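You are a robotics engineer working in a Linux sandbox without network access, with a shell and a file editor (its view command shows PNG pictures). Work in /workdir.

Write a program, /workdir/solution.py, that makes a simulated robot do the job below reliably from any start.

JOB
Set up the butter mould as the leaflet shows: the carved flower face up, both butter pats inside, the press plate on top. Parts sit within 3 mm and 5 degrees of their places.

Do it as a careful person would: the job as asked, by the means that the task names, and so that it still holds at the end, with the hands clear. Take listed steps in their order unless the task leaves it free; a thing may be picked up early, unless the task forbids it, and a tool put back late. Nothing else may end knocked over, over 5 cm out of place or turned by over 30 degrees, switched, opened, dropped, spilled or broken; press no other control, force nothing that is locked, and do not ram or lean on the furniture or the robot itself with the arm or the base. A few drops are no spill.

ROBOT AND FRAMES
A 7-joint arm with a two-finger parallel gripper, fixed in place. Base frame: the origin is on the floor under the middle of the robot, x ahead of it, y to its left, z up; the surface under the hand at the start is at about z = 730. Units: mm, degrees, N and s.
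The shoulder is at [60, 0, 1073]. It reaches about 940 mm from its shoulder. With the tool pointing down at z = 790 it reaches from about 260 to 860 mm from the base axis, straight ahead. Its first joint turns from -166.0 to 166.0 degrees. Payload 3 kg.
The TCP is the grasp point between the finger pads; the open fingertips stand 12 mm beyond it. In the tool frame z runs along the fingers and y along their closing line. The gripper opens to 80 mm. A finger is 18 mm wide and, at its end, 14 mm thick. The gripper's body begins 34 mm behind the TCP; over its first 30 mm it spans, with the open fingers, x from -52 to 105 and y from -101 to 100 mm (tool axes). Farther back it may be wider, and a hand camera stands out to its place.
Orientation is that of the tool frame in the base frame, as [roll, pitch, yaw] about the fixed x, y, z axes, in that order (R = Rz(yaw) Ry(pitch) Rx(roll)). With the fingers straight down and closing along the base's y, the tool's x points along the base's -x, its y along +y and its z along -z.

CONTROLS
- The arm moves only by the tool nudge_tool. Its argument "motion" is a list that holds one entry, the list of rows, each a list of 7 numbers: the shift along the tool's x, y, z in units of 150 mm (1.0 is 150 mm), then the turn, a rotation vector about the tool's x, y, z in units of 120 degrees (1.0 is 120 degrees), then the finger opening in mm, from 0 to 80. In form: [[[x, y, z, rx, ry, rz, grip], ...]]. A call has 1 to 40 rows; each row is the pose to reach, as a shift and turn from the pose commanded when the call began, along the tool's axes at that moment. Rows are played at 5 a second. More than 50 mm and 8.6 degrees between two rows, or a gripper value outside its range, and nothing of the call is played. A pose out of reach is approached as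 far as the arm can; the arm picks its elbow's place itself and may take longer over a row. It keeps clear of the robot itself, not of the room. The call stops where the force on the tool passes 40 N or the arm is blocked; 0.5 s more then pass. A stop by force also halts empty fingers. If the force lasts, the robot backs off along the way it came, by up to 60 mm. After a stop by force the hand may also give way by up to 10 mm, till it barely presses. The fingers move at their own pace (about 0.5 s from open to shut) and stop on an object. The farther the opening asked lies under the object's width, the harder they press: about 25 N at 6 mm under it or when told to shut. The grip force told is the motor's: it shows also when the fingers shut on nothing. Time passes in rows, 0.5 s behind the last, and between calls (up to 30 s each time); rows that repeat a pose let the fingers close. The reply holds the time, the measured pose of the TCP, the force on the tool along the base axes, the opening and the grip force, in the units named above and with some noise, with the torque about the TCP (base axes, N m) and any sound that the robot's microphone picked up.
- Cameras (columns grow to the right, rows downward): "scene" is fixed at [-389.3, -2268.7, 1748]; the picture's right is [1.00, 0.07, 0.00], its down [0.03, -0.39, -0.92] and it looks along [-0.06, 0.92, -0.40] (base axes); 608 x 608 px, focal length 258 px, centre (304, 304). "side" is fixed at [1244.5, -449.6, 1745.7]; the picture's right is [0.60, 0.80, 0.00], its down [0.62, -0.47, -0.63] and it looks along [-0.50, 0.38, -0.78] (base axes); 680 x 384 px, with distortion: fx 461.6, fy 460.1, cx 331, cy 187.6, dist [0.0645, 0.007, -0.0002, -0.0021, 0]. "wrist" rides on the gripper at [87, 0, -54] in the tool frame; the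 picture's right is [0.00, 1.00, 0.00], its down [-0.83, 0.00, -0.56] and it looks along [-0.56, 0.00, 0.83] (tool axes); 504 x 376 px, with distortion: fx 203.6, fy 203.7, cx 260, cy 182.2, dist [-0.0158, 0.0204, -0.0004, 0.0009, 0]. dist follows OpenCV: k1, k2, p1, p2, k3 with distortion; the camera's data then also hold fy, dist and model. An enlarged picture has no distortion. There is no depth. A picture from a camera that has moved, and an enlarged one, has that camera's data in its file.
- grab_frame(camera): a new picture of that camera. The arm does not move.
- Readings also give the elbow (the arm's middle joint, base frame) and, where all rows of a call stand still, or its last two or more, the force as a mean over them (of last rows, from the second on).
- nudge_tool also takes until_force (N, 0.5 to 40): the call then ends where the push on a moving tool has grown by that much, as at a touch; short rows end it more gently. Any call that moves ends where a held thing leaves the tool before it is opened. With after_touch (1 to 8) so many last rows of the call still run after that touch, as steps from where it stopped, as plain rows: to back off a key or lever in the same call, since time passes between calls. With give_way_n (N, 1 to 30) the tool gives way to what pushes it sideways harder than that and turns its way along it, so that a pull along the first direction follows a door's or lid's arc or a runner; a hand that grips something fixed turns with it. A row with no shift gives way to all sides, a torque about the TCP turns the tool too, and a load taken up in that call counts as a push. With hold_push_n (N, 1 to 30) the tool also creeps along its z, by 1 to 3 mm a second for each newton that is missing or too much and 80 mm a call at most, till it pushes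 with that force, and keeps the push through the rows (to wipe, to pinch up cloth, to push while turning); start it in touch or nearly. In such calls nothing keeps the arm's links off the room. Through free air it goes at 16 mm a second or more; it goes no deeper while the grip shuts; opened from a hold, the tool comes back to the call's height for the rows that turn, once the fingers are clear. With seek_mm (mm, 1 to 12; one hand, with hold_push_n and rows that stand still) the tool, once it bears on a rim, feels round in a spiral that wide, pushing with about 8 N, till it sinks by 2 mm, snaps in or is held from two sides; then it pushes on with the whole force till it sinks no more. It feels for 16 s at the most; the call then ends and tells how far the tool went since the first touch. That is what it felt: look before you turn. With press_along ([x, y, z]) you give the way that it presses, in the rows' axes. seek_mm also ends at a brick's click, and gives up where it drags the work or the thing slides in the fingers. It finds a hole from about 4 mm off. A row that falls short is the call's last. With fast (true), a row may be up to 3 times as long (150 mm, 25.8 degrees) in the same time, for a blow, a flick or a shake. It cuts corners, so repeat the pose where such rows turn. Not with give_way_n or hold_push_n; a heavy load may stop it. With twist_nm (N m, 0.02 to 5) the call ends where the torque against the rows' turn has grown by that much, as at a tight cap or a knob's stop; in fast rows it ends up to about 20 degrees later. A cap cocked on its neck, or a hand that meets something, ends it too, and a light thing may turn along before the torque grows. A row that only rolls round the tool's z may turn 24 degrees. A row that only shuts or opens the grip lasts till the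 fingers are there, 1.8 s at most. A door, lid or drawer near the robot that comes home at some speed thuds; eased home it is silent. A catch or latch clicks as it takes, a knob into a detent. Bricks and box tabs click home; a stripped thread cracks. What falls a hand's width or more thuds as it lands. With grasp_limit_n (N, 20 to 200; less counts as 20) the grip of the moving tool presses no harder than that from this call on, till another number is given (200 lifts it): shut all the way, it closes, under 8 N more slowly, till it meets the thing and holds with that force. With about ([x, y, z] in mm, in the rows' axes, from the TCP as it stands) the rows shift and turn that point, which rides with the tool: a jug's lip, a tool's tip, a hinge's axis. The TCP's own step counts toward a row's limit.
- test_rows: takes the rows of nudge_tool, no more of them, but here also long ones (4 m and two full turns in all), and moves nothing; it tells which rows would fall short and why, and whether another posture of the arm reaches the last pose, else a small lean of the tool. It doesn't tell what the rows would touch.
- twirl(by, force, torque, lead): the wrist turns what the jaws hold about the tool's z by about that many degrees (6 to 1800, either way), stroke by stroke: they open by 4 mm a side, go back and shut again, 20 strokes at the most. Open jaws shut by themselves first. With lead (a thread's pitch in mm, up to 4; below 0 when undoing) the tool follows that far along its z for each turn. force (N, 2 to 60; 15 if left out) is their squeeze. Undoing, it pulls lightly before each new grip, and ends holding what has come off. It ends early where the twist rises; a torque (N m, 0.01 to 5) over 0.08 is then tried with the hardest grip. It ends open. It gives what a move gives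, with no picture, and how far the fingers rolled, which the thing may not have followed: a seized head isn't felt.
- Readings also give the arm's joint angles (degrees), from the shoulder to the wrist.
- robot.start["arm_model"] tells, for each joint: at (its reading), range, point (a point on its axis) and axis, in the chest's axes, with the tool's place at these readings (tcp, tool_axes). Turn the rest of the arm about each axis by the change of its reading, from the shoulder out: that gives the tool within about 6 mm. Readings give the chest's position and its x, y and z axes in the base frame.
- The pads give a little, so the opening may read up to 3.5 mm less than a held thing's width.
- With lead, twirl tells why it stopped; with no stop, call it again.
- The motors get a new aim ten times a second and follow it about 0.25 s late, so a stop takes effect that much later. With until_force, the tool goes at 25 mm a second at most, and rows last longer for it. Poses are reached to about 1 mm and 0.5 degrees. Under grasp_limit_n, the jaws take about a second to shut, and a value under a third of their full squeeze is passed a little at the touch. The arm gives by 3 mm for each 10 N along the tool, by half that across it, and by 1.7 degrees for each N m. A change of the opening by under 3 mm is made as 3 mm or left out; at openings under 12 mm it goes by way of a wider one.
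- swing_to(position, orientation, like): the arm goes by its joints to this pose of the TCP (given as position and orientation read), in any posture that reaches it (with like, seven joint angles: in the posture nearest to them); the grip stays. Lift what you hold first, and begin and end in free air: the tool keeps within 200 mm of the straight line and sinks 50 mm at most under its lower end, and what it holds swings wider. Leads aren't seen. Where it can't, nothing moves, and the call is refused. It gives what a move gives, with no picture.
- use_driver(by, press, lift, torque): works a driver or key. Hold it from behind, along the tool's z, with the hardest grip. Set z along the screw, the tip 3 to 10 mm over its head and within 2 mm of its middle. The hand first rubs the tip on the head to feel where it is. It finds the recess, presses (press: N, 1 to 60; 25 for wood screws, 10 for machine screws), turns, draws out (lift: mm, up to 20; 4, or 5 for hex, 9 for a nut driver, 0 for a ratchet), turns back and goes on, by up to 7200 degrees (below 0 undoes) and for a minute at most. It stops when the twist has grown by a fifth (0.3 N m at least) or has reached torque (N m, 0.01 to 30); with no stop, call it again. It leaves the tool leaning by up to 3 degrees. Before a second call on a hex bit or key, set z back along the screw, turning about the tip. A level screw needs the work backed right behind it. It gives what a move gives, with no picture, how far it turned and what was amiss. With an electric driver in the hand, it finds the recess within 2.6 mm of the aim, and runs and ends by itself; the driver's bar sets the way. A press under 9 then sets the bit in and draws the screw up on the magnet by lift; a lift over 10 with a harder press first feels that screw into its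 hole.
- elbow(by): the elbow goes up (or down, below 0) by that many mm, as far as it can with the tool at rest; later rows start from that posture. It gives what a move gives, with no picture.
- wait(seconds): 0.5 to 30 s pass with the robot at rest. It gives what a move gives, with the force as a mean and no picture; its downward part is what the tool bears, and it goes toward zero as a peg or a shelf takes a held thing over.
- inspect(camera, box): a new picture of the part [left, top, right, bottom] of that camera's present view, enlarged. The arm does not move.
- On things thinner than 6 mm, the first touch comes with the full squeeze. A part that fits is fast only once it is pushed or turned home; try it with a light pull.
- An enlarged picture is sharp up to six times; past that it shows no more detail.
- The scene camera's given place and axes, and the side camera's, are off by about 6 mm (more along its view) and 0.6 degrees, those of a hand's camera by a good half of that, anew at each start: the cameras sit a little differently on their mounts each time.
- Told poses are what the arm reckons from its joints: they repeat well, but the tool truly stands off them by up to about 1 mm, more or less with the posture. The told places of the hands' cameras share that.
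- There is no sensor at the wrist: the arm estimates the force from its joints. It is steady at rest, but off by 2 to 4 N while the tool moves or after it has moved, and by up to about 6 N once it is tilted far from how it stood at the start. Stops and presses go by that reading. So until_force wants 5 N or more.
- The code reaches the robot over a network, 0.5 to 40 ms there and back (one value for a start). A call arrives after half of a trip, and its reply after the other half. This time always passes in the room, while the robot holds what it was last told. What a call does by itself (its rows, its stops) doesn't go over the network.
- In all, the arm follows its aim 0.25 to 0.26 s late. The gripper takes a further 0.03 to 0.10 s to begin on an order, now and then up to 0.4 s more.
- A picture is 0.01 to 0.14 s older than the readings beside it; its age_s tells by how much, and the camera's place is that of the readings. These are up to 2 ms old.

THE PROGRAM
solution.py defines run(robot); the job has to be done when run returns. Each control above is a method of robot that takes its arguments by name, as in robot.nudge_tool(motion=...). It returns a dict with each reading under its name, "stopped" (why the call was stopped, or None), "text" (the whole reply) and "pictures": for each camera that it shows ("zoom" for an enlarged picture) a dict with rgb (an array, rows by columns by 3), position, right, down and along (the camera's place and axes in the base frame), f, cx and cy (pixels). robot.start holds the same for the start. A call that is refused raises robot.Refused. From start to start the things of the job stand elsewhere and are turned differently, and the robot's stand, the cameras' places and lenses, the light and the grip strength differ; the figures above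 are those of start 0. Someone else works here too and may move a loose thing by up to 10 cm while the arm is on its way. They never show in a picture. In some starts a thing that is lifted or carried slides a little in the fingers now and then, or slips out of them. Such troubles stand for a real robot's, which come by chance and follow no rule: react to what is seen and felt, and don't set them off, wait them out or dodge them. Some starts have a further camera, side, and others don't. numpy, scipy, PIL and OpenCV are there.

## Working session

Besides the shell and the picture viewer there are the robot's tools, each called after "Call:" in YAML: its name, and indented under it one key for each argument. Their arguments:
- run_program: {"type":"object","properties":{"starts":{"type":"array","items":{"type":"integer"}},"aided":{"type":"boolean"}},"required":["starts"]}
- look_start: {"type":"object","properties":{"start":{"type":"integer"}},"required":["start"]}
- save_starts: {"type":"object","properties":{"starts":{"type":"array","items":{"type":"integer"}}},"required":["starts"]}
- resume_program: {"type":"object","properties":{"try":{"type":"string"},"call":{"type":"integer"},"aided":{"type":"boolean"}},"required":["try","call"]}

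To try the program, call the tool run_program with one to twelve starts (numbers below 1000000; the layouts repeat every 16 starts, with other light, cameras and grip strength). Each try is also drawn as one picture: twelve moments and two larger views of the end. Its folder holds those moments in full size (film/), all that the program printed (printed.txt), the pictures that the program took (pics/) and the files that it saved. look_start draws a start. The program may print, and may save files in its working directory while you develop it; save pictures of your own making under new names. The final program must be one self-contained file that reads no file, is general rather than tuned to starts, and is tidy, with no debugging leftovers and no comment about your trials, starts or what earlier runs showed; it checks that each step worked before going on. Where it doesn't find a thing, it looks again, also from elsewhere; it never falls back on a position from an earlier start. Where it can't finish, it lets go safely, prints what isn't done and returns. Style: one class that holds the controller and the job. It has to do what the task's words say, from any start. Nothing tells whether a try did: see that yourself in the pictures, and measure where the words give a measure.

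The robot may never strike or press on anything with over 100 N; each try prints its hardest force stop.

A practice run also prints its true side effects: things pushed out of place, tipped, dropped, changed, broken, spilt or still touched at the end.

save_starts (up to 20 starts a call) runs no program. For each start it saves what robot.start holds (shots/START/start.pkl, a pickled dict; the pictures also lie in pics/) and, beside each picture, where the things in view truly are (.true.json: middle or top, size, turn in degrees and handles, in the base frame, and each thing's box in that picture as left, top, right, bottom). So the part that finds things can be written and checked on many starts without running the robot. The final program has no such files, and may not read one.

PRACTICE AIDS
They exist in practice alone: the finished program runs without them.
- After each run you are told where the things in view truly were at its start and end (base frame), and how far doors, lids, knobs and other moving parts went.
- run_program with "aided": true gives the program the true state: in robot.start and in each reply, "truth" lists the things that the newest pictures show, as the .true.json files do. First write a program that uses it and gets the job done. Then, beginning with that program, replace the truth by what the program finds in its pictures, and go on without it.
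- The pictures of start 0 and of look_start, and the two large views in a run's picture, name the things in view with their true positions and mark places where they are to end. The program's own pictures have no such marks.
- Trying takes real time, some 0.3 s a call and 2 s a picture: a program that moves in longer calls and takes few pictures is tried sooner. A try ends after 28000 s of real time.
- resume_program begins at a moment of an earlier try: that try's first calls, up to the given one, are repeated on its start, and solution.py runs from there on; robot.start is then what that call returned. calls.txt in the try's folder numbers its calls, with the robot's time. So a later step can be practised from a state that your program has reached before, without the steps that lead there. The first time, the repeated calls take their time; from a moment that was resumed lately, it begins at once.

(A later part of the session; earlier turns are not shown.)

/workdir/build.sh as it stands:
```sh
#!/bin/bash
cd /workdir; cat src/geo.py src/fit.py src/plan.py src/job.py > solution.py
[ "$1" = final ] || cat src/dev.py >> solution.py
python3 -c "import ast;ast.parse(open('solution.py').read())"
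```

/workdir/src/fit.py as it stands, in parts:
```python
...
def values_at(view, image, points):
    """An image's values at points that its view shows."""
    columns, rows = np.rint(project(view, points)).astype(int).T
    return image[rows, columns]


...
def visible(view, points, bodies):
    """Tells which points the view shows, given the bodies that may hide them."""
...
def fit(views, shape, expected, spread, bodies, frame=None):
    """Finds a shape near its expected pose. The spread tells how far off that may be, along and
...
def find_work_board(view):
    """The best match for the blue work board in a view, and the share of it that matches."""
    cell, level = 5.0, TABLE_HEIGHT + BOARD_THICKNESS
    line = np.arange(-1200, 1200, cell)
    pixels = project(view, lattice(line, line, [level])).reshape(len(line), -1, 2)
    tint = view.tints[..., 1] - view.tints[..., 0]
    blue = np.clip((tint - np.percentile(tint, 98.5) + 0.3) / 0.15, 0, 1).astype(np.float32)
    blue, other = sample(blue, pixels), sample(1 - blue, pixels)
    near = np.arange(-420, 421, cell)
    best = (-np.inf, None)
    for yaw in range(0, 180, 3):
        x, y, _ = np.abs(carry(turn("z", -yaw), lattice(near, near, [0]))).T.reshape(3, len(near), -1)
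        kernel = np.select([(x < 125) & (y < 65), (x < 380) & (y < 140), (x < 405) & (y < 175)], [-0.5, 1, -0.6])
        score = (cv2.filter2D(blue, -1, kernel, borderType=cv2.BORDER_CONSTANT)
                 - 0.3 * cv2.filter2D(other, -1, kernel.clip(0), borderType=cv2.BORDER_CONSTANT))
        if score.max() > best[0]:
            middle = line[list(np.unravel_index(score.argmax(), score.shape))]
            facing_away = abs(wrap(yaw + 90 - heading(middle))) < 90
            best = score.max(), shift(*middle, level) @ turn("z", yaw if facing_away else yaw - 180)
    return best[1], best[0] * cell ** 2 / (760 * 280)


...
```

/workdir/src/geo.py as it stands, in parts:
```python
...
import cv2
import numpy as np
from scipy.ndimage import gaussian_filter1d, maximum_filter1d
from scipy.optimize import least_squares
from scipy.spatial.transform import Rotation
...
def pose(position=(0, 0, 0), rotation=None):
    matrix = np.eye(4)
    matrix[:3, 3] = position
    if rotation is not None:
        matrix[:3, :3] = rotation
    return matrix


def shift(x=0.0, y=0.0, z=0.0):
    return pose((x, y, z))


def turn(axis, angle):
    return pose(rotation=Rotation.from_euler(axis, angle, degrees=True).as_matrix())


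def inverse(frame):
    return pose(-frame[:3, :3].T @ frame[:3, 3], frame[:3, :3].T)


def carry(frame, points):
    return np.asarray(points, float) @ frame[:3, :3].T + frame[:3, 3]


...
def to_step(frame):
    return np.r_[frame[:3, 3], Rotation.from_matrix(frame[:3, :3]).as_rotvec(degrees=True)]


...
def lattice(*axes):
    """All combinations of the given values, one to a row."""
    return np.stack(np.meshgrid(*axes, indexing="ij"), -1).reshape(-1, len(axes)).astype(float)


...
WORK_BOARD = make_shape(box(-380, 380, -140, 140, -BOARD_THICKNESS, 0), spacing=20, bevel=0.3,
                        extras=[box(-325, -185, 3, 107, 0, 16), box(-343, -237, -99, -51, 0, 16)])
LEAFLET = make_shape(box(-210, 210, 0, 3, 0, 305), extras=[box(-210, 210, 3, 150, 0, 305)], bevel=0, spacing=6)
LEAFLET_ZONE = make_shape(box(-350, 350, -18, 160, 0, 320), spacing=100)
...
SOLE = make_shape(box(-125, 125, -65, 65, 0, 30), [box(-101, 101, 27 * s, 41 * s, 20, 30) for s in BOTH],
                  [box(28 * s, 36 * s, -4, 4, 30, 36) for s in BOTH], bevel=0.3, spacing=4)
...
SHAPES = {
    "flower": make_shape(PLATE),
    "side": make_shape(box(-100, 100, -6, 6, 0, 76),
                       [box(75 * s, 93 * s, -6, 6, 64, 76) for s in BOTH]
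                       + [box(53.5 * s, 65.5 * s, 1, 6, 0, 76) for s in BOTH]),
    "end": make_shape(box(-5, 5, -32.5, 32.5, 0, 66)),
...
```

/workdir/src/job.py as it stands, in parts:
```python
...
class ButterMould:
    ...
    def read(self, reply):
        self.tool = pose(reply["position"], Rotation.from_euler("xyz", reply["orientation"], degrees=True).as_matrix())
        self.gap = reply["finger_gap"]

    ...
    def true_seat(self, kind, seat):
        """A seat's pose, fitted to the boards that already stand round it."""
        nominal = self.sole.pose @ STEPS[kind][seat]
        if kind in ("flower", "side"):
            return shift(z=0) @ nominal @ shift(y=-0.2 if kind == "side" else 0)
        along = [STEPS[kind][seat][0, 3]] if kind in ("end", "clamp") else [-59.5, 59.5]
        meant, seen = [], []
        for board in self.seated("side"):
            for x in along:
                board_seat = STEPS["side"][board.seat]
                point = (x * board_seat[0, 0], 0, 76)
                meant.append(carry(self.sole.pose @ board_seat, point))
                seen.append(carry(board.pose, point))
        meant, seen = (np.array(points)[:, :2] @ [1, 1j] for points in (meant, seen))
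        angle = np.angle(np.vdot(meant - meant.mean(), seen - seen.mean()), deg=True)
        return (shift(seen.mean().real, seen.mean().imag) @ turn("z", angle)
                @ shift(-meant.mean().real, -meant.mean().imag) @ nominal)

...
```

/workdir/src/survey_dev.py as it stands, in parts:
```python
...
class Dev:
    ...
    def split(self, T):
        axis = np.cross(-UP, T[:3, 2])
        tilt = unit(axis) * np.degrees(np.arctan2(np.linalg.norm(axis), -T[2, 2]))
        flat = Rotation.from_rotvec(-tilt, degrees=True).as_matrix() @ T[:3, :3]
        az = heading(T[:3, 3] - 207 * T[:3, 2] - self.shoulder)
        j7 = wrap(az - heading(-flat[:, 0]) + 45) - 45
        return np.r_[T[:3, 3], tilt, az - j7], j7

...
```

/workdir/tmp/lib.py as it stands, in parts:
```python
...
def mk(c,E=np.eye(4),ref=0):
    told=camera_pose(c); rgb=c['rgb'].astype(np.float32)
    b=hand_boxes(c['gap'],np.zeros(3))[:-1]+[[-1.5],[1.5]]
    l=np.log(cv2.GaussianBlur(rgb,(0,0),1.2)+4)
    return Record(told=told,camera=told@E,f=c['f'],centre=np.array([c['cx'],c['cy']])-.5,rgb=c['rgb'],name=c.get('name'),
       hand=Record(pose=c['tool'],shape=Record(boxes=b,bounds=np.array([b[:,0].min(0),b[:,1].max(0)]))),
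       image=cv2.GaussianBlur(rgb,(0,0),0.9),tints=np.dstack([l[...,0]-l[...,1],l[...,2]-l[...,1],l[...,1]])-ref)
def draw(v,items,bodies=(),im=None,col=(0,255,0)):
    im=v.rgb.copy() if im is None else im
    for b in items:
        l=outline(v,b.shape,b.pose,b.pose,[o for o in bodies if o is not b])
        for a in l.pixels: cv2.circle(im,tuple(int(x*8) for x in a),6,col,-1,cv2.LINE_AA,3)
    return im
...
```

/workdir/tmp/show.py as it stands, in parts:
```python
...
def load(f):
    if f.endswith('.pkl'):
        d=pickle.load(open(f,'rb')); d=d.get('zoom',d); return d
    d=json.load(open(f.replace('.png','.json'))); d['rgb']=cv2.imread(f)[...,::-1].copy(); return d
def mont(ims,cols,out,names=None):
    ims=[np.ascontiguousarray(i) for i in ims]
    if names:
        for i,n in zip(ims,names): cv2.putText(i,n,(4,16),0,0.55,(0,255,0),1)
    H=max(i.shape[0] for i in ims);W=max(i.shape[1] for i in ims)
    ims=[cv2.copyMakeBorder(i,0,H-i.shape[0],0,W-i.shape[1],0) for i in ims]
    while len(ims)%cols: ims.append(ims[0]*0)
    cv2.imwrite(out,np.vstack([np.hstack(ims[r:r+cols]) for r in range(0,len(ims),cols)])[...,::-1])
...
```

```bash
cd /workdir && ls runs runs/009_start6 runs/009_start7 && head -40 runs/009_start6/log.txt | cut -c1-220; echo ......; tail -40 runs/009_start7/log.txt | cut -c1-220; cat tmp/show.py tmp/truth.py tmp/data.py
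```

```text
runs:
002_start1
003_start2
004_start2
005_start15
006_start2
007_start2
008_start0
008_start10
008_start13
008_start2
008_start3
008_start6
009_start6
009_start7

runs/009_start6:
calls.txt
film
film.png
log.txt
pics
printed.txt
rec.pkl
solution.py

runs/009_start7:
calls.txt
film
film.png
log.txt
pics
printed.txt
rec.pkl
solution.py
> find_mould t=0
    play 13  [ 577.   169.2 1048.9] err [ 0.21 -0.62  0.12  0.2   0.1   0.05] gap=79.9 g=0.2 F=[1.3, 0.0, 0.4] roll=0 str=492 J=[43, 1, -25, 121, 0, 58, 0] 
      fit#0 sole v [1] [553.71 952.23 740.     0.     0.   -39.  ] d [0. 0. 0. 0. 0. 0.] s=0.00 n=0
    play 8  [ 398.9   -0.4 1109.9] err [ 1.1 -0.4  0.1  0.   0.   0. ] gap=79.9 g=0.0 F=[0.2, -0.3, -0.1] roll=-0 str=350 J=[30, -44, -25, 149, -18, 73, 17] 
    play 8  [ 576.3  165.8 1048.8] err [ 0.38  0.49  0.22  0.2   0.1  -0.09] gap=79.9 g=0.0 F=[-1.4, -2.2, 0.3] roll=0 str=490 J=[46, 0, -28, 121, 0, 58, 0] 
      fit#1 sole v [3] [553.71 952.23 740.     0.     0.   -39.  ] d [0. 0. 0. 0. 0. 0.] s=0.00 n=0
    play 10  [ 282.7  282.4 1109.8] err [ 0.41 -0.21  0.2  -0.1  -0.1   0.2 ] gap=79.9 g=0.1 F=[-0.9, -0.5, 0.9] roll=7 str=365 J=[61, -36, -8, 147, -5, 69, 11] 
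    play 10  [ 576.6  160.2 1048.6] err [ 0.28 -0.8   0.42 -0.2  -0.    0.17] gap=79.9 g=0.0 F=[-0.1, -0.9, 0.8] roll=0 str=488 J=[46, 0, -28, 122, 0, 58, 0] 
      fit#2 sole v [5] [525.   921.34 740.     0.     0.   -30.  ] d [0. 0. 0. 0. 0. 0.] s=0.00 n=0
    play 16  [ 282.5 -282.9 1110.2] err [ 0.2  -0.28 -0.2  -0.2  -0.1  -0.1 ] gap=79.9 g=0.1 F=[0.9, -0.4, -1.1] roll=-7 str=365 J=[1, -50, -42, 145, -32, 79, 22] 
    play 20  [  25.6  337.6 1110. ] err [ 0.34  0.04  0.   -0.1  -0.1  -0.17] gap=79.9 g=0.1 F=[0.7, -1.4, 0.5] roll=18 str=350 J=[57, -48, 32, 148, 24, 76, -4] 
    play 2  [  -0.3  400.6 1109.9] err [-0.6  0.3  0.1  0.  -0.  -0.1] gap=79.9 g=0.0 F=[-0.8, -0.9, 0.4] roll=8 str=400 J=[59, -33, 34, 139, 19, 70, -8] 
    play 13  [-400.7  587.1 1055.7] err [ 6.19 -2.94 -1.07  0.3   0.    0.42] gap=79.9 g=0.0 F=[0.2, -1.8, 0.3] roll=0 str=685 J=[106, 45, 38, 61, -26, 81, 11]  out of reach, approached as far as the arm can: row 13 (row
! find_mould: RuntimeError('the arm fell short of a pose')
Traceback (most recent call last):
  File "solution.py", line 1152, in run
    _job.work()
    ~~~~~~~~~^^
  File "solution.py", line 1075, in work
    views = self.find_mould()
  File "solution.py", line 1111, in g
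    r = f(self, *a, **k)
  File "solution.py", line 807, in find_mould
    self.face(board[:3, 3], 0, 400, 25)
    ~~~~~~~~~^^^^^^^^^^^^^^^^^^^^^^^^^^
  File "solution.py", line 796, in face
    self.travel(tool)
    ~~~~~~~~~~~^^^^^^
  File "solution.py", line 747, in travel
    self.move(start, end, stride=25 if self.held else 40)
    ~~~~~~~~~^^^^^^^^^^^^^^^^^^^^^^^^^^^^^^^^^^^^^^^^^^^^
  File "solution.py", line 727, in move
    return any(self.play(path[at:at + 20], touch) for at in range(0, len(path), 20))
  File "solution.py", line 727, in <genexpr>
    return any(self.play(path[at:at + 20], touch) for at in range(0, len(path), 20))
               ~~~~~~~~~^^^^^^^^^^^^^^^^^^^^^^^^^
  File "solution.py", line 1135, in play
    return _play(self, path, touch)
  File "solution.py", line 719, in play
    raise RuntimeError("the arm fell short of a pose")
......
      fit#94 side v [36] [  1.02 -33.53  20.     0.05  -0.56  -0.5 ] d [ 1.27  0.23 -0.45  0.08 -0.04 -0.11] s=0.81 n=170
< see_work seat [63.62  0.32 30.36 -0.   -0.    2.09] grip [ 0.51 -1.05 54.32  0.97 -0.52 90.21]
    play 3 T [ 64.23  -1.16 154.69] err [0.25 0.29 0.61 0.1  0.   0.03] gap=9.9 g=21.5 F=[0.8, 1.5, -0.6] roll=5 str=508 J=[16, 22, -9, 117, 5, 41, 2] 
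    play 1 T [ 64.23  -1.06 153.69] err [ 0.37  0.29  0.14  0.1  -0.   -0.21] gap=9.9 g=21.9 F=[1.0, 1.9, -0.6] roll=5 str=508 J=[16, 22, -9, 117, 5, 41, 2] 
    play 2 T [ 63.81  -0.15 150.27] err [-0.43  0.66 -2.43 -0.1   0.1   0.13] gap=9.9 g=21.3 F=[-0.3, 3.3, 5.0] roll=6 str=509 J=[16, 23, -8, 117, 5, 41, 2] 
    play 14 T [ 64.13  -0.35 149.67] err [ -0.58   0.06 -66.47   0.1    0.     0.25] gap=9.9 g=21.5 F=[-0.1, 1.4, 0.3] roll=6 str=508 J=[18, 23, -11, 117, 6, 41, 2] stopped in row 3: the force on the tool changed by as m
    play 3  [ 64.65  -1.28 162.04] err [ 0.92 -0.47 -0.27 -0.   -0.    0.  ] gap=9.9 g=21.4 F=[0.3, 1.8, -0.8] roll=6 str=508 J=[18, 21, -11, 117, 6, 42, 2] 
> see_work end 0 t=215
      fit#95 end v [37] [ 64.67  -1.32 106.94  -1.26  -0.49   1.79] d [ 0.15 -0.33 -0.46 -0.43 -0.07 -0.05] s=0.98 n=90
      fit#96 end v [37] [ 64.67  -1.25 106.87  -1.3   -0.49   1.79] d [ 0.15 -0.26 -0.52 -0.48 -0.07 -0.05] s=0.98 n=90
      fit#97 sole v [37] [-4.31 -0.87  0.35  0.03  0.07  0.35] d [-4.31 -0.87  0.35  0.03  0.07  0.35] s=0.31 n=174
! see_work: RuntimeError('the sole is no longer where it was')
! insert: RuntimeError('the sole is no longer where it was')
! install: RuntimeError('the sole is no longer where it was')
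Traceback (most recent call last):
  File "solution.py", line 1152, in run
    _job.work()
    ~~~~~~~~~^^
  File "solution.py", line 1079, in work
    self.install(kind)
    ~~~~~~~~~~~~^^^^^^
  File "solution.py", line 1111, in g
    r = f(self, *a, **k)
  File "solution.py", line 1060, in install
    self.insert(plan, seat)
    ~~~~~~~~~~~^^^^^^^^^^^^
  File "solution.py", line 1111, in g
    r = f(self, *a, **k)
  File "solution.py", line 1027, in insert
    goal = self.see_work(kind, seat) @ shift(*aside) @ turned @ inverse(self.grip)
           ~~~~~~~~~~~~~^^^^^^^^^^^^
  File "solution.py", line 1111, in g
    r = f(self, *a, **k)
  File "solution.py", line 1013, in see_work
    self.see_mould(view)
    ~~~~~~~~~~~~~~^^^^^^
  File "solution.py", line 986, in see_mould
    raise RuntimeError("the sole is no longer where it was")
RuntimeError: the sole is no longer where it was

import sys,cv2,pickle,numpy as np,json,os
def load(f):
    if f.endswith('.pkl'):
        d=pickle.load(open(f,'rb')); d=d.get('zoom',d); return d
    d=json.load(open(f.replace('.png','.json'))); d['rgb']=cv2.imread(f)[...,::-1].copy(); return d
def mont(ims,cols,out,names=None):
    ims=[np.ascontiguousarray(i) for i in ims]
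    if names:
        for i,n in zip(ims,names): cv2.putText(i,n,(4,16),0,0.55,(0,255,0),1)
    H=max(i.shape[0] for i in ims);W=max(i.shape[1] for i in ims)
    ims=[cv2.copyMakeBorder(i,0,H-i.shape[0],0,W-i.shape[1],0) for i in ims]
    while len(ims)%cols: ims.append(ims[0]*0)
    cv2.imwrite(out,np.vstack([np.hstack(ims[r:r+cols]) for r in range(0,len(ims),cols)])[...,::-1])
if __name__=='__main__':
    cols=int(sys.argv[1]); sc=float(sys.argv[2]); fs=sys.argv[3:]
    ims=[cv2.resize(load(f)['rgb'][::-1,::-1],None,fx=sc,fy=sc,interpolation=cv2.INTER_CUBIC if sc>1 else cv2.INTER_AREA) for f in fs]
    mont(ims,cols,'tmp/a.png',[os.path.basename(f)[:-4] for f in fs])
import json,numpy as np
def things(i):
    T={}
    for cam in ['side','wrist','scene']:
        for t in json.load(open(f'/workdir/shots/{i%16}/pics/000_{cam}.true.json'))['things']:
            T[(t['name'],tuple(t['centre']))]=t
    return list(T.values())
def sole(i):
    b=[t for t in things(i) if 'side' in t['name']]; c=np.mean([t['centre'] for t in b],0); a=np.radians(b[0]['yaw'])
    X=np.array([np.cos(a),np.sin(a),0]);Y=np.array([-np.sin(a),np.cos(a),0]); p=c+255*X-65*Y; p[2]=740
    q=np.round((np.array([p@X,p@Y]))/1)
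    return p,b[0]['yaw']
import pickle,cv2,numpy as np
def views(path):
    L=pickle.load(open(path+'/views.pkl','rb'))
    for c in L: c['rgb']=cv2.imdecode(c['rgb'],1)
    return {c['name']:c for c in L}
```

View /workdir/start0/pics/000_wrist.png

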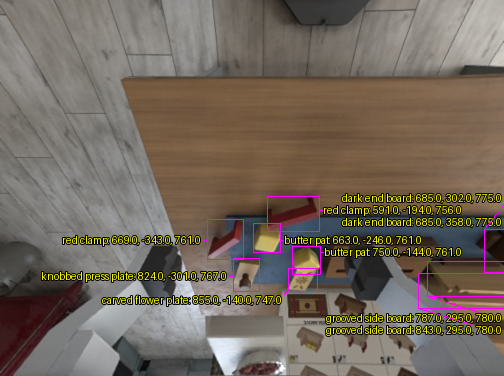

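```bash
cd /workdir && cat > tmp/rec.py <<'EOF'
exec(open('/workdir/tmp/lib.py').read())
ALL=dict(SHAPES,sole=SOLE,leaflet=LEAFLET,zone=LEAFLET_ZONE,board=WORK_BOARD)
class Rec:
    def __init__(s,path):
        s.d=pickle.load(open(f'/workdir/runs/{path}/rec.pkl','rb')); s.fits=s.d['fits']; s.cache={}
    def view(s,i):
        if i not in s.cache:
            c=dict(s.d['views'][i]); c['rgb']=cv2.imdecode(c['rgb'],1); s.cache[i]=mk(c,s.d['E'],s.d['tint']); s.cache[i].id=i
        return s.cache[i]
    def bodies(s,k): return [Record(shape=ALL[n],pose=p,name=n) for n,p in s.fits[k]['bodies']]
    def showfit(s,k,which='pose',others=False):
        f=s.fits[k]; out=[]
        for i in f['views'][-3:]:
            v=s.view(i); im=draw(v,[Record(shape=ALL[f['name']],pose=f[which])],s.bodies(k))
            if others: im=draw(v,[b for b in s.bodies(k) if b.name not in('zone','board','leaflet')],s.bodies(k)+[Record(shape=ALL[f['name']],pose=f[which])],im,(255,0,255))
            out.append(im)
        return out
if __name__=='__main__':
    r=Rec(sys.argv[1]); ims=[]
    for a in sys.argv[3:]:
        if a[0]=='v': ims.append(r.view(int(a[1:])).rgb)
        elif a[0]=='e': ims+=r.showfit(int(a[1:]),'expected')
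        elif a[0]=='o': ims+=r.showfit(int(a[1:]),'pose',True)
        else: ims+=r.showfit(int(a))
    mont([i[::-1,::-1] for i in ims],int(sys.argv[2]),'/workdir/tmp/a.png')
EOF
python3 tmp/rec.py 009_start6 2 v0 v1 v2 v3; grep -n "> install end" -A200 runs/009_start7/log.txt | cut -c1-200 | head -50
```

```text
258:> install end t=187
259-> plan t=187
260-< plan end cost=0.21 grip=[ 0.  0. 54.  0.  0. 90.] w=10 open=34.0 rel=22 target=[59.53 -0.   30.    0.    0.    0.  ]
261-> plan t=187
262-< plan end cost=0.25 grip=[ 0.  0. 54.  0.  0. 90.] w=10 open=34.0 rel=22 target=[-59.53  -0.    30.     0.     0.     0.  ]
263-> plan t=187
264-< plan end cost=0.20 grip=[ 0.  0. 54.  0.  0. 90.] w=10 open=34.0 rel=22 target=[59.53 -0.   30.    0.    0.    0.  ]
265-> plan t=187
266-< plan end cost=0.24 grip=[ 0.  0. 54.  0.  0. 90.] w=10 open=34.0 rel=22 target=[-59.53  -0.    30.     0.     0.     0.  ]
267-> pick t=187
268-    play 10  [-318.25  -66.3   137.63] err [0.42 0.26 0.27 0.16 0.11 0.14] gap=79.9 g=0.0 F=[0.2, 1.3, -0.4] roll=41 str=610 J=[43, 39, -3, 91, 2, 50, 40] 
269-    play 2 T [-318.03  -65.85  122.53] err [0.02 0.06 0.28 0.16 0.11 0.14] gap=79.9 g=0.0 F=[0.8, 0.7, 1.1] roll=41 str=610 J=[43, 40, -2, 91, 2, 49, 40] 
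270-      fit#83 end v [34] [-317.83  -65.54    1.36    0.2    -0.07   -0.  ] d [ 0.1  -0.11 -0.44 -0.   -0.09 -0.16] s=0.95 n=90
271-      fit#84 end v [34] [-317.86  -65.51    1.33    0.19   -0.05    0.02] d [-0.01  0.03 -0.01  0.   -0.    0.02] s=0.96 n=90
272-> plan t=194
273-< plan end cost=0.21 grip=[ 0.  0. 54.  0.  0. 90.] w=10 open=34.0 rel=22 target=[59.53 -0.   30.    0.    0.    0.  ]
274-    play 3  [-318.31  -65.95   92.03] err [ 0.15  0.38  0.31 -0.    0.    0.01] gap=33.5 g=0.0 F=[-1.0, 2.0, 0.6] roll=41 str=610 J=[43, 43, -2, 91, 2, 46, 40] 
275-    play 7 T [-317.68  -65.64   58.13] err [ 0.09  0.16  0.51 -0.    0.    0.02] gap=33.5 g=0.0 F=[1.5, 1.1, 1.0] roll=41 str=613 J=[43, 47, -2, 90, 2, 43, 40] 
276-    play 1 T [-317.48  -65.73   55.93] err [ 0.13 -0.26 -0.08 -0.    0.    0.03] gap=33.5 g=0.1 F=[0.6, 0.8, 0.4] roll=41 str=613 J=[43, 47, -2, 90, 2, 43, 40] 
277-    play 4  [-317.48  -65.73   56.03] err [ 0.13 -0.26 -0.18 -0.    0.    0.03] gap=9.9 g=21.2 F=[0.7, 1.0, 0.5] roll=41 str=613 J=[43, 47, -2, 90, 2, 43, 40] 
278-    play 5  [-317.59  -65.89   73.83] err [ 0.23 -0.16  0.02 -0.    0.    0.03] gap=9.9 g=21.2 F=[1.3, 1.8, -1.2] roll=41 str=611 J=[43, 45, -2, 91, 2, 44, 40] 
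279-< pick gap=9.9
280-> insert 0 t=203
281-    play 20  [ 59.    -0.38 169.75] err [0.01 0.22 0.26 0.1  0.   0.1 ] gap=9.9 g=21.9 F=[0.9, 1.9, -0.4] roll=9 str=510 J=[17, 20, -9, 117, 5, 43, 6] 
282-> see_work end 0 t=208
283-      fit#85 end v [35] [ 59.15  -0.6  115.49  -0.79  -0.28  -1.  ] d [ 0.02 -0.4  -0.26 -0.97 -0.14 -0.21] s=0.99 n=90
284-      fit#86 end v [35] [ 59.15  -0.53 115.4   -0.91  -0.28  -1.  ] d [ 0.02 -0.32 -0.35 -1.09 -0.14 -0.21] s=0.99 n=90
285-      fit#87 sole v [35] [ 0.06  0.14 -0.34  0.03 -0.01 -0.01] d [ 0.06  0.14 -0.34  0.03 -0.01 -0.01] s=0.89 n=156
286-      fit#88 side v [35] [   0.19   34.67   20.22    0.14    0.41 -179.88] d [ 0.14 -0.38 -0.09  0.   -0.02 -0.03] s=0.97 n=218
287-      fit#89 side v [35] [ -0.23 -33.96  20.19  -0.04  -0.52  -0.39] d [-0.21  0.24 -0.28  0.08 -0.04 -0.14] s=0.96 n=190
288-< see_work seat [59.45  0.07 30.03  0.    0.   -0.82] grip [ 0.11 -0.52 54.26  0.87 -0.65 90.21]
289-    play 3 T [ 59.46  -0.69 156.04] err [0.04 0.28 0.58 0.1  0.   0.27] gap=9.9 g=21.7 F=[0.5, 2.2, 0.8] roll=9 str=508 J=[17, 22, -9, 117, 5, 41, 5] 
290-> see_work end 0 t=209
291-      fit#90 end v [36] [ 59.36  -0.39 101.69  -0.79  -0.42  -1.  ] d [-0.26  0.55 -0.06  0.02 -0.14 -0.01] s=0.96 n=90
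292-      fit#91 end v [36] [ 59.3   -0.81 102.17  -3.18  -0.36  -0.96] d [-0.3   0.12  0.42 -2.37 -0.11  0.04] s=0.97 n=90
293-      fit#92 sole v [36] [-1.53  0.06 -0.46  0.04 -0.03 -0.04] d [-1.53  0.06 -0.46  0.04 -0.03 -0.04] s=0.51 n=155
294-      fit#93 side v [36] [  -2.3    34.97   20.09    0.11    0.44 -179.85] d [ 2.52 -0.56 -0.31 -0.02 -0.02  0.03] s=0.78 n=215
295-      fit#94 side v [36] [  1.02 -33.53  20.     0.05  -0.56  -0.5 ] d [ 1.27  0.23 -0.45  0.08 -0.04 -0.11] s=0.81 n=170
296-< see_work seat [63.62  0.32 30.36 -0.   -0.    2.09] grip [ 0.51 -1.05 54.32  0.97 -0.52 90.21]
297-    play 3 T [ 64.23  -1.16 154.69] err [0.25 0.29 0.61 0.1  0.   0.03] gap=9.9 g=21.5 F=[0.8, 1.5, -0.6] roll=5 str=508 J=[16, 22, -9, 117, 5, 41, 2] 
298-    play 1 T [ 64.23  -1.06 153.69] err [ 0.37  0.29  0.14  0.1  -0.   -0.21] gap=9.9 g=21.9 F=[1.0, 1.9, -0.6] roll=5 str=508 J=[16, 22, -9, 117, 5, 41, 2] 
299-    play 2 T [ 63.81  -0.15 150.27] err [-0.43  0.66 -2.43 -0.1   0.1   0.13] gap=9.9 g=21.3 F=[-0.3, 3.3, 5.0] roll=6 str=509 J=[16, 23, -8, 117, 5, 41, 2] 
300-    play 14 T [ 64.13  -0.35 149.67] err [ -0.58   0.06 -66.47   0.1    0.     0.25] gap=9.9 g=21.5 F=[-0.1, 1.4, 0.3] roll=6 str=508 J=[18, 23, -11, 117, 6, 41, 2] stopped in row 3: the force on 
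301-    play 3  [ 64.65  -1.28 162.04] err [ 0.92 -0.47 -0.27 -0.   -0.    0.  ] gap=9.9 g=21.4 F=[0.3, 1.8, -0.8] roll=6 str=508 J=[18, 21, -11, 117, 6, 42, 2] 
302-> see_work end 0 t=215
303-      fit#95 end v [37] [ 64.67  -1.32 106.94  -1.26  -0.49   1.79] d [ 0.15 -0.33 -0.46 -0.43 -0.07 -0.05] s=0.98 n=90
304-      fit#96 end v [37] [ 64.67  -1.25 106.87  -1.3   -0.49   1.79] d [ 0.15 -0.26 -0.52 -0.48 -0.07 -0.05] s=0.98 n=90
305-      fit#97 sole v [37] [-4.31 -0.87  0.35  0.03  0.07  0.35] d [-4.31 -0.87  0.35  0.03  0.07  0.35] s=0.31 n=174
306-! see_work: RuntimeError('the sole is no longer where it was')
307-! insert: RuntimeError('the sole is no longer where it was')
```

View /workdir/tmp/a.png

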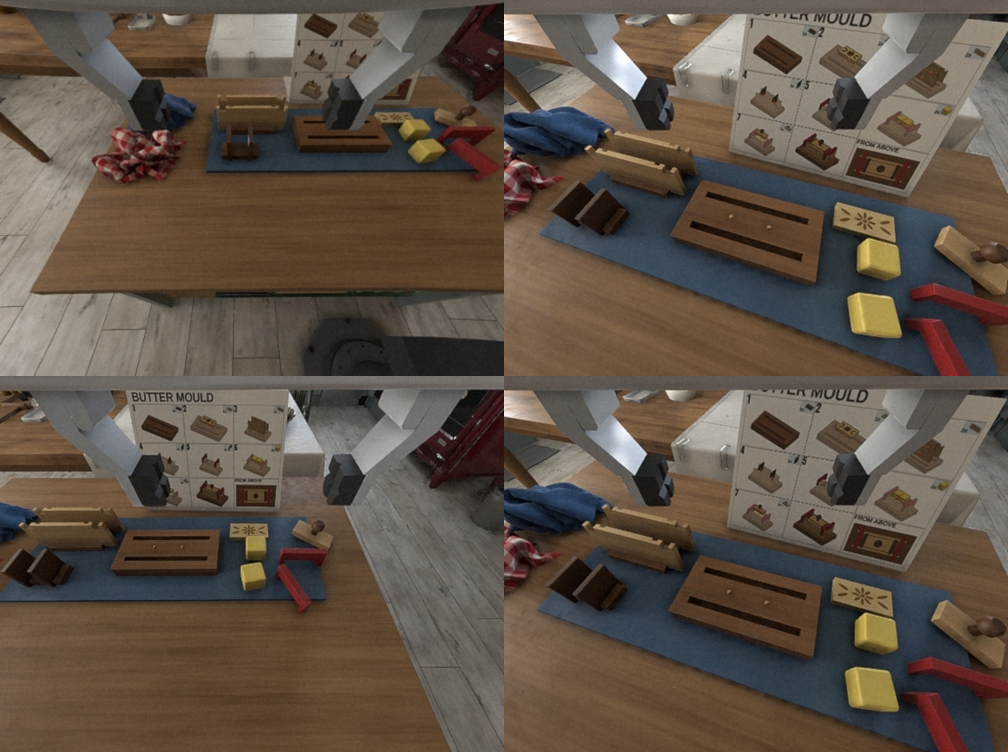

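```bash
cd /workdir && python3 tmp/rec.py 009_start7 2 o87 o92 e92 o97
```

```text
(no output)
```

View /workdir/tmp/a.png

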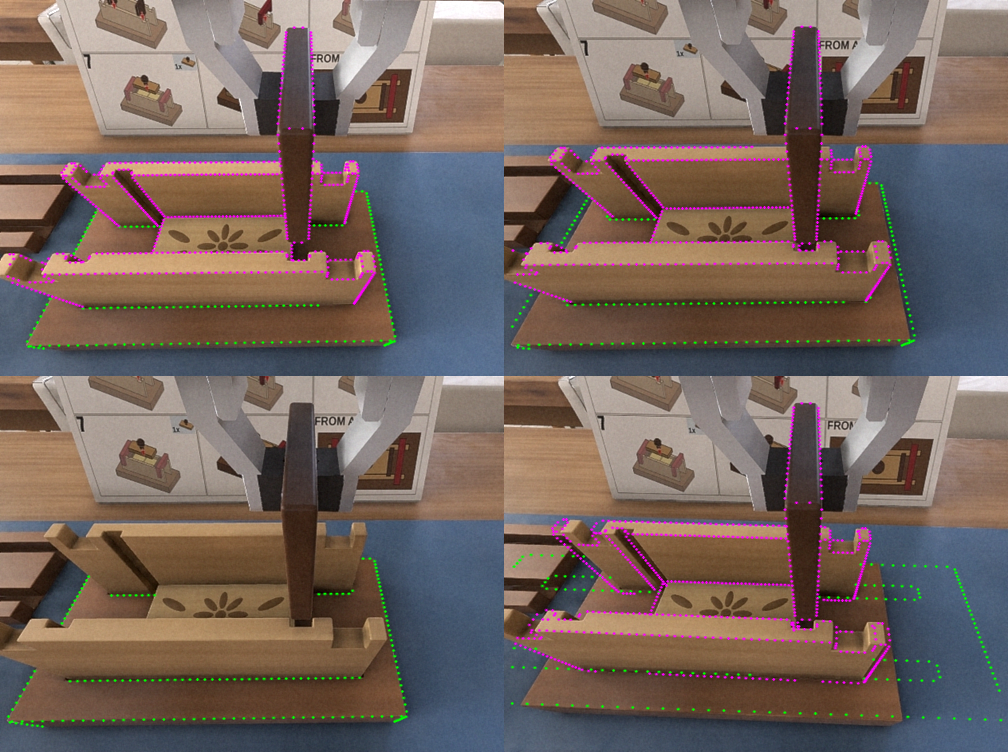

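```bash
cd /workdir && cat > tmp/t12.py <<'EOF'
exec(open('/workdir/tmp/rec.py').read().split("if __name__")[0])
r=Rec('009_start7')
for k,f in enumerate(r.fits):
    if f['name']=='sole' and k>30: print(k,np.linalg.svd(f['pose'][:3,:3])[1]-1)
EOF
python3 tmp/t12.py | tail -5
```

```text
80 [ 0.  0. -0.]
81 [ 0.  0. -0.]
87 [ 0.  0. -0.]
92 [ 0.04  0.   -0.  ]
97 [ 0.59  0.07 -0.04]
```

Call:
save_starts:
  starts: [16,17,18,19,20,21,22,23,24,25,26,27,28,29,30,31]

```text
shots/16: start.pkl, pics/000_scene.true.json, pics/000_wrist.true.json, pics/000_side.true.json
shots/17: start.pkl, pics/000_scene.true.json, pics/000_wrist.true.json, pics/000_side.true.json
shots/18: start.pkl, pics/000_scene.true.json, pics/000_wrist.true.json, pics/000_side.true.json
shots/19: start.pkl, pics/000_scene.true.json, pics/000_wrist.true.json, pics/000_side.true.json
shots/20: start.pkl, pics/000_scene.true.json, pics/000_wrist.true.json, pics/000_side.true.json
shots/21: start.pkl, pics/000_scene.true.json, pics/000_wrist.true.json, pics/000_side.true.json
shots/22: start.pkl, pics/000_scene.true.json, pics/000_wrist.true.json, pics/000_side.true.json
shots/23: start.pkl, pics/000_scene.true.json, pics/000_wrist.true.json, pics/000_side.true.json
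shots/24: start.pkl, pics/000_scene.true.json, pics/000_wrist.true.json, pics/000_side.true.json
shots/25: start.pkl, pics/000_scene.true.json, pics/000_wrist.true.json, pics/000_side.true.json
shots/26: start.pkl, pics/000_scene.true.json, pics/000_wrist.true.json, pics/000_side.true.json
shots/27: start.pkl, pics/000_scene.true.json, pics/000_wrist.true.json, pics/000_side.true.json
shots/28: start.pkl, pics/000_scene.true.json, pics/000_wrist.true.json, pics/000_side.true.json
shots/29: start.pkl, pics/000_scene.true.json, pics/000_wrist.true.json, pics/000_side.true.json
shots/30: start.pkl, pics/000_scene.true.json, pics/000_wrist.true.json, pics/000_side.true.json
shots/31: start.pkl, pics/000_scene.true.json, pics/000_wrist.true.json, pics/000_side.true.json
```

```bash
cd /workdir && cat > tmp/t13.py <<'EOF'
exec(open('/workdir/tmp/lib.py').read())
ims=[]
for s in range(32):
    st=pickle.load(open(f'shots/{s}/start.pkl','rb')); c=dict(st['pictures']['wrist']); 
    c['tool']=pose(st['position'],Rotation.from_euler('xyz',st['orientation'],degrees=True).as_matrix()); c['gap']=80
    v=mk(c); p,yaw=truesole(s); B=pose(p)@turn('z',yaw)@shift(y=10)
    P=carry(B,lattice(np.arange(-370,370,10),np.arange(-130,130,10),[0])); P=P[visible(v,P,[])]
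    t=v.tints[...,1]-v.tints[...,0]
    a=values_at(v,t,P) if len(P) else np.zeros(1)
    print(s,len(P),np.percentile(a,[60,75,90]),'all',np.percentile(t,[25,50,75,90,98.5]),round(yaw),p[:2])
    if s>=16: ims.append(cv2.resize(v.rgb[::-1,::-1],None,fx=.66,fy=.66,interpolation=cv2.INTER_AREA))
mont(ims,4,'tmp/a.png',[str(i) for i in range(16,32)])
EOF
python3 tmp/t13.py
```

```text
0 1470 [0.32 0.39 0.42] all [-0.5  -0.1  -0.03  0.04  0.4 ] -90 [750.  40.]
1 1834 [0.08 0.33 0.38] all [-0.68 -0.3  -0.1  -0.03  0.41] -45 [431.35 558.73]
2 1854 [0.16 0.34 0.39] all [-0.66 -0.52 -0.09  0.16  0.4 ] -90 [650.  40.]
3 1878 [-0.15  0.2   0.25] all [-0.79 -0.44 -0.21 -0.16  0.26] -45 [466.85 523.23]
4 1651 [0.12 0.3  0.35] all [-0.7  -0.33 -0.16 -0.09  0.34] -90 [750. 140.]
5 1835 [0.25 0.41 0.45] all [-0.6  -0.48 -0.07  0.05  0.47] -90 [650. -10.]
6 1692 [-0.1   0.27  0.33] all [-0.7  -0.24 -0.14 -0.08  0.32] -90 [650. 190.]
7 1924 [0.33 0.39 0.42] all [-0.63 -0.5  -0.09  0.3   0.44] -90 [650. 140.]
8 967 [0.38 0.42 0.45] all [-0.6  -0.14 -0.03  0.09  0.45] -45 [430.85 558.73]
9 1851 [0.11 0.3  0.33] all [-0.67 -0.55 -0.13  0.04  0.34] -90 [650.  40.]
10 1924 [0.43 0.53 0.57] all [-0.47 -0.35  0.08  0.2   0.69] -90 [650.  90.]
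11 923 [0.19 0.24 0.26] all [-0.78 -0.31 -0.21 -0.12  0.26] -45 [466.35 523.23]
12 1875 [0.34 0.41 0.44] all [-0.58 -0.42 -0.03  0.16  0.45] -90 [650.  90.]
13 1755 [0.19 0.25 0.28] all [-0.71 -0.38 -0.18 -0.07  0.28] -90 [650.  90.]
14 1254 [0.26 0.31 0.34] all [-0.73 -0.4  -0.14  0.16  0.35] -45 [395.85 593.73]
15 1536 [0.17 0.33 0.38] all [-0.66 -0.24 -0.11 -0.05  0.37] -90 [650. 140.]
16 1514 [0.24 0.35 0.38] all [-0.67 -0.26 -0.13 -0.05  0.38] -90 [750.  40.]
17 1313 [-0.16 -0.11 -0.08] all [-1.12 -0.7  -0.54 -0.23 -0.08] -45 [431.35 558.73]
18 1450 [0.08 0.3  0.34] all [-0.66 -0.43 -0.12 -0.04  0.34] -90 [650.  40.]
19 708 [0.31 0.35 0.37] all [-0.63 -0.15 -0.09 -0.04  0.37] -45 [466.85 523.23]
20 1239 [-0.15  0.31  0.36] all [-0.59 -0.17 -0.12 -0.05  0.34] -90 [750. 140.]
21 1757 [0.09 0.31 0.36] all [-0.68 -0.57 -0.14  0.07  0.37] -90 [650. -10.]
22 1905 [-0.04  0.22  0.26] all [-0.76 -0.65 -0.22 -0.08  0.28] -90 [650. 190.]
23 1692 [0.44 0.49 0.52] all [-0.56 -0.47 -0.06  0.37  0.7 ] -90 [650. 140.]
24 1676 [0.26 0.32 0.34] all [-0.73 -0.24 -0.15  0.22  0.35] -45 [430.85 558.73]
25 1870 [0.31 0.38 0.42] all [-0.59 -0.29 -0.05  0.1   0.43] -90 [650.  40.]
26 1661 [0.31 0.37 0.4 ] all [-0.59 -0.17 -0.08  0.06  0.4 ] -90 [650.  90.]
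27 806 [0.37 0.41 0.43] all [-0.58 -0.1  -0.03  0.01  0.44] -45 [466.35 523.23]
28 1792 [0.25 0.32 0.35] all [-0.65 -0.24 -0.12 -0.01  0.35] -90 [650.  90.]
29 1879 [0.29 0.43 0.47] all [-0.54 -0.39  0.    0.09  0.48] -90 [650.  90.]
30 1127 [0.3  0.34 0.37] all [-0.66 -0.19 -0.11 -0.04  0.36] -45 [395.85 593.73]
31 1835 [0.26 0.31 0.34] all [-0.69 -0.41 -0.12  0.29  0.35] -90 [650. 140.]
```

View /workdir/tmp/a.png

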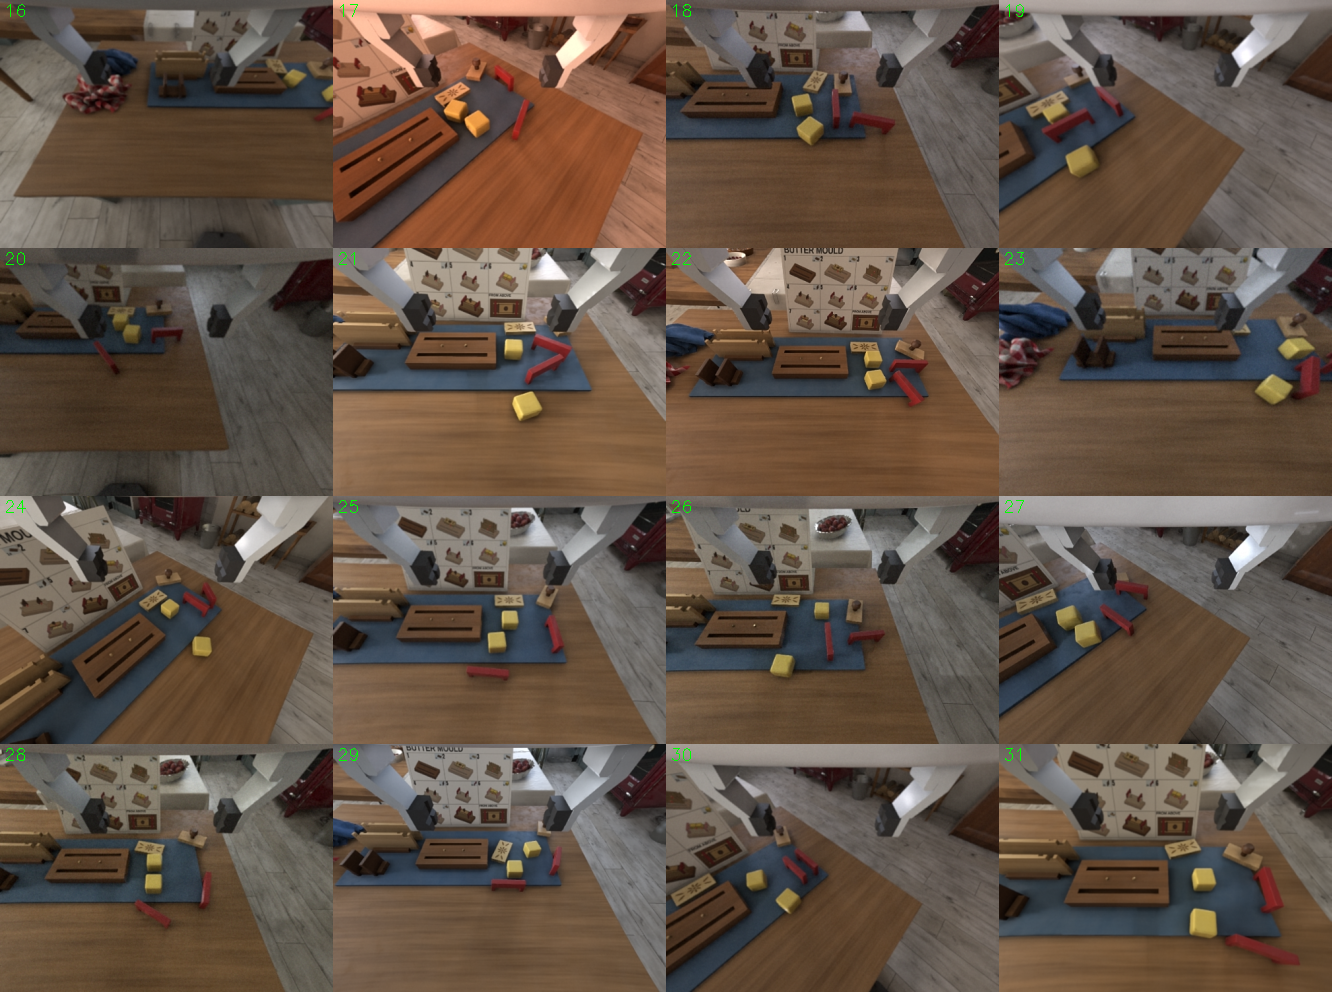

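```bash
cd /workdir && cat > tmp/t13.py <<'EOF'
exec(open('/workdir/tmp/lib.py').read())
for s in range(32):
    st=pickle.load(open(f'shots/{s}/start.pkl','rb')); c=dict(st['pictures']['wrist']); 
    c['tool']=pose(st['position'],Rotation.from_euler('xyz',st['orientation'],degrees=True).as_matrix()); c['gap']=80
    v=mk(c); p,yaw=truesole(s); B=pose(p)@turn('z',yaw)@shift(y=10)
    P=carry(B,lattice(np.arange(-370,370,10),np.arange(-130,130,10),[0])); P=P[visible(v,P,[])]
    t=v.tints[...,1]-v.tints[...,0]
    a=values_at(v,t,P) if len(P) else np.zeros(1)
    m=np.percentile(a,78)
    F=carry(c['tool'],lattice([11],[-60,-58,-56,56,58,60],np.arange(-32,-16,2)))
    w=np.median(values_at(v,t,F)); br=v.tints[...,2]>np.percentile(v.tints[...,2],90)
    print(s,f'mat {m:.2f} finger {m-w:.2f} strip {m-np.median(t[-6:,150:350]):.2f} bright {m-np.median(t[br]):.2f}',st['position'],st['joint angles'][:3], c['rgb'].shape, round(c['f']))
EOF
python3 tmp/t13.py
```

```text
0 mat 0.40 finger 0.38 strip 0.49 bright 0.41 [374.3, -261.3, 1031.4] [13.0, -33.4, -50.3] (376, 504, 3) 204
1 mat 0.34 finger 0.40 strip 0.45 bright 0.41 [3.4, 535.1, 1049.1] [94.7, -0.3, 1.3] (376, 504, 3) 204
2 mat 0.35 finger 0.41 strip 0.51 bright 0.51 [478.2, -81.5, 1020.4] [-4.6, -17.4, -6.3] (376, 504, 3) 204
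3 mat 0.21 finger 0.38 strip 0.67 bright 0.39 [88.2, 467.5, 1059.7] [68.5, -13.4, 17.3] (376, 504, 3) 204
4 mat 0.31 finger 0.41 strip 0.47 bright 0.47 [366.9, 384.0, 1064.8] [51.4, -9.1, 0.0] (376, 504, 3) 204
5 mat 0.42 finger 0.42 strip 0.51 bright 0.52 [380.7, -97.1, 1071.5] [-14.0, -39.1, -2.7] (376, 504, 3) 204
6 mat 0.29 finger 0.40 strip 0.42 bright 0.41 [255.1, 470.5, 1093.3] [66.1, -7.5, 1.4] (376, 504, 3) 204
7 mat 0.39 finger 0.45 strip 0.49 bright 0.52 [471.3, 115.2, 1043.7] [15.5, -19.0, 0.1] (376, 504, 3) 204
8 mat 0.43 finger 0.43 strip 0.68 bright 0.43 [394.1, 226.5, 992.2] [34.1, -18.6, 0.0] (376, 504, 3) 204
9 mat 0.31 finger 0.36 strip 0.49 bright 0.49 [429.9, -74.7, 1034.2] [-10.4, -27.7, -1.0] (376, 504, 3) 204
10 mat 0.54 finger 0.42 strip 0.44 bright 0.53 [420.6, 87.2, 1091.7] [12.6, -32.5, 0.9] (376, 504, 3) 204
11 mat 0.24 finger 0.41 strip 0.42 bright 0.42 [469.1, 176.4, 998.8] [22.9, -11.8, 0.4] (376, 504, 3) 204
12 mat 0.42 finger 0.41 strip 0.51 bright 0.51 [462.8, -57.7, 1044.8] [-6.9, -22.8, -1.2] (376, 504, 3) 204
13 mat 0.26 finger 0.43 strip 0.44 bright 0.41 [467.2, -130.3, 1050.3] [-5.6, -19.7, -11.6] (376, 504, 3) 204
14 mat 0.32 finger 0.38 strip 0.41 bright 0.41 [397.0, 394.2, 1004.3] [49.1, -0.3, 0.4] (376, 504, 3) 204
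15 mat 0.34 finger 0.41 strip 0.43 bright 0.46 [262.5, 381.0, 1024.9] [61.6, -16.7, 0.4] (376, 504, 3) 204
16 mat 0.36 finger 0.41 strip 0.46 bright 0.48 [380.0, 371.3, 1033.9] [49.2, -7.2, 0.0] (376, 504, 3) 204
17 mat -0.10 finger 0.38 strip 0.40 bright 0.38 [385.8, 337.1, 1003.1] [45.8, -8.4, 0.2] (376, 504, 3) 204
18 mat 0.31 finger 0.42 strip 0.47 bright 0.41 [425.3, -233.6, 996.7] [13.7, -19.5, -46.1] (376, 504, 3) 204
19 mat 0.35 finger 0.39 strip 0.43 bright 0.43 [478.1, 82.5, 996.0] [10.8, -15.0, 0.4] (376, 504, 3) 204
20 mat 0.32 finger 0.45 strip 0.47 bright 0.43 [388.7, -224.9, 1009.2] [-1.0, -25.2, -33.3] (376, 504, 3) 204
21 mat 0.32 finger 0.40 strip 0.54 bright 0.49 [432.3, -127.7, 1007.0] [-5.2, -22.6, -13.9] (376, 504, 3) 204
22 mat 0.23 finger 0.39 strip 0.50 bright 0.48 [419.0, 137.2, 1078.3] [19.4, -29.3, 1.4] (376, 504, 3) 204
23 mat 0.49 finger 0.45 strip 0.55 bright 0.54 [405.9, 246.0, 999.1] [35.3, -15.6, 0.1] (376, 504, 3) 204
24 mat 0.32 finger 0.41 strip 0.59 bright 0.42 [346.4, 439.6, 1094.4] [56.6, -4.9, 0.3] (376, 504, 3) 204
25 mat 0.39 finger 0.40 strip 0.46 bright 0.49 [477.9, -126.9, 1070.4] [-7.2, -19.3, -9.1] (376, 504, 3) 204
26 mat 0.37 finger 0.44 strip 0.50 bright 0.50 [495.5, -178.9, 1079.7] [9.4, -15.6, -29.9] (376, 504, 3) 204
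27 mat 0.41 finger 0.41 strip 0.43 bright 0.43 [449.9, 116.0, 1003.9] [15.3, -19.2, 1.2] (376, 504, 3) 204
28 mat 0.33 finger 0.39 strip 0.47 bright 0.46 [448.3, -152.4, 1079.4] [-14.9, -23.2, -6.0] (376, 504, 3) 204
29 mat 0.44 finger 0.38 strip 0.48 bright 0.48 [382.0, -54.9, 1089.3] [-2.3, -41.8, -6.6] (376, 504, 3) 204
30 mat 0.35 finger 0.42 strip 0.44 bright 0.44 [398.8, 242.8, 1079.7] [34.3, -23.2, 1.3] (376, 504, 3) 204
31 mat 0.31 finger 0.39 strip 0.53 bright 0.53 [549.6, 37.2, 1026.8] [4.1, -6.7, 0.3] (376, 504, 3) 204
```

```bash
cd /workdir && python3 - <<'EOF'
import re
g=open('src/geo.py').read()
g=g.replace('''def inverse(frame):
    return pose(-frame[:3, :3].T @ frame[:3, 3], frame[:3, :3].T)


''','')
g=g.replace("import numpy as np\n","import numpy as np\nfrom numpy.linalg import inv as inverse\n")
open('src/geo.py','w').write(g)
f=open('src/fit.py').read()
f=f.replace('''    blue = np.clip((tint - np.percentile(tint, 98.5) + 0.3) / 0.15, 0, 1).astype(np.float32)
''','''    fingers = carry(view.hand.pose, lattice([11], (-60, -56, 56, 60), range(-32, -16, 2)))
    blue = np.clip((tint - np.median(values_at(view, tint, fingers)) - 0.12) / 0.15, 0, 1).astype(np.float32)
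''')
open('src/fit.py','w').write(f)
j=open('src/job.py').read()
j=j.replace("return shift(z=0) @ nominal @","return nominal @")
open('src/job.py','w').write(j)
EOF
cat > tmp/t13.py <<'EOF'
exec(open('/workdir/tmp/lib.py').read())
for s in range(32):
    st=pickle.load(open(f'shots/{s}/start.pkl','rb')); c=dict(st['pictures']['wrist']); 
    c['tool']=pose(st['position'],Rotation.from_euler('xyz',st['orientation'],degrees=True).as_matrix()); c['gap']=80
    v=mk(c); p,yaw=truesole(s); B=pose(p)@turn('z',yaw)@shift(y=10)
    b,m=find_work_board(v); print(s,to_step(inverse(B)@b)[[0,1,5]],round(m,2),end=' | ')
EOF
python3 tmp/t13.py; ./build.sh
```

```text
0 [-0. -5.  3.] 0.19 | 1 [ 8.75 -6.52  0.  ] 0.23 | 2 [  5. -10.   0.] 0.27 | 3 [ 4.51 -2.98  0.  ] 0.22 | 4 [ 5. -5.  0.] 0.18 | 5 [-0.  0.  0.] 0.28 | 6 [-5. -5.  0.] 0.15 | 7 [-10.  -5.   0.] 0.35 | 8 [-5.04  0.91  0.  ] 0.22 | 9 [  5. -10.   0.] 0.28 | 10 [ 5. -5.  0.] 0.29 | 11 [-2.21 -9.7   0.  ] 0.2 | 12 [ 5. -5.  0.] 0.34 | 13 [5. 0. 0.] 0.31 | 14 [-1.5  -2.63  0.  ] 0.24 | 15 [  5. -10.   0.] 0.21 | 16 [ -0. -10.   0.] 0.21 | 17 [-8.93  4.09  0.  ] 0.23 | 18 [ -0. -10.   0.] 0.21 | 19 [  4.51 -10.05   0.  ] 0.15 | 20 [  0. -15.   0.] 0.17 | 21 [ 5. -5.  0.] 0.25 | 22 [-5.  0.  0.] 0.25 | 23 [-5. -5.  0.] 0.29 | 24 [-5.04  0.91  0.  ] 0.33 | 25 [-5. -5.  0.] 0.31 | 26 [  0. -10.   0.] 0.33 | 27 [ -2.21 -16.77   0.  ] 0.18 | 28 [ 0. -5.  0.] 0.33 | 29 [-5. -5.  0.] 0.29 | 30 [-8.57 -2.63  0.  ] 0.23 | 31 [ 5. -5.  0.] 0.37 | 
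```

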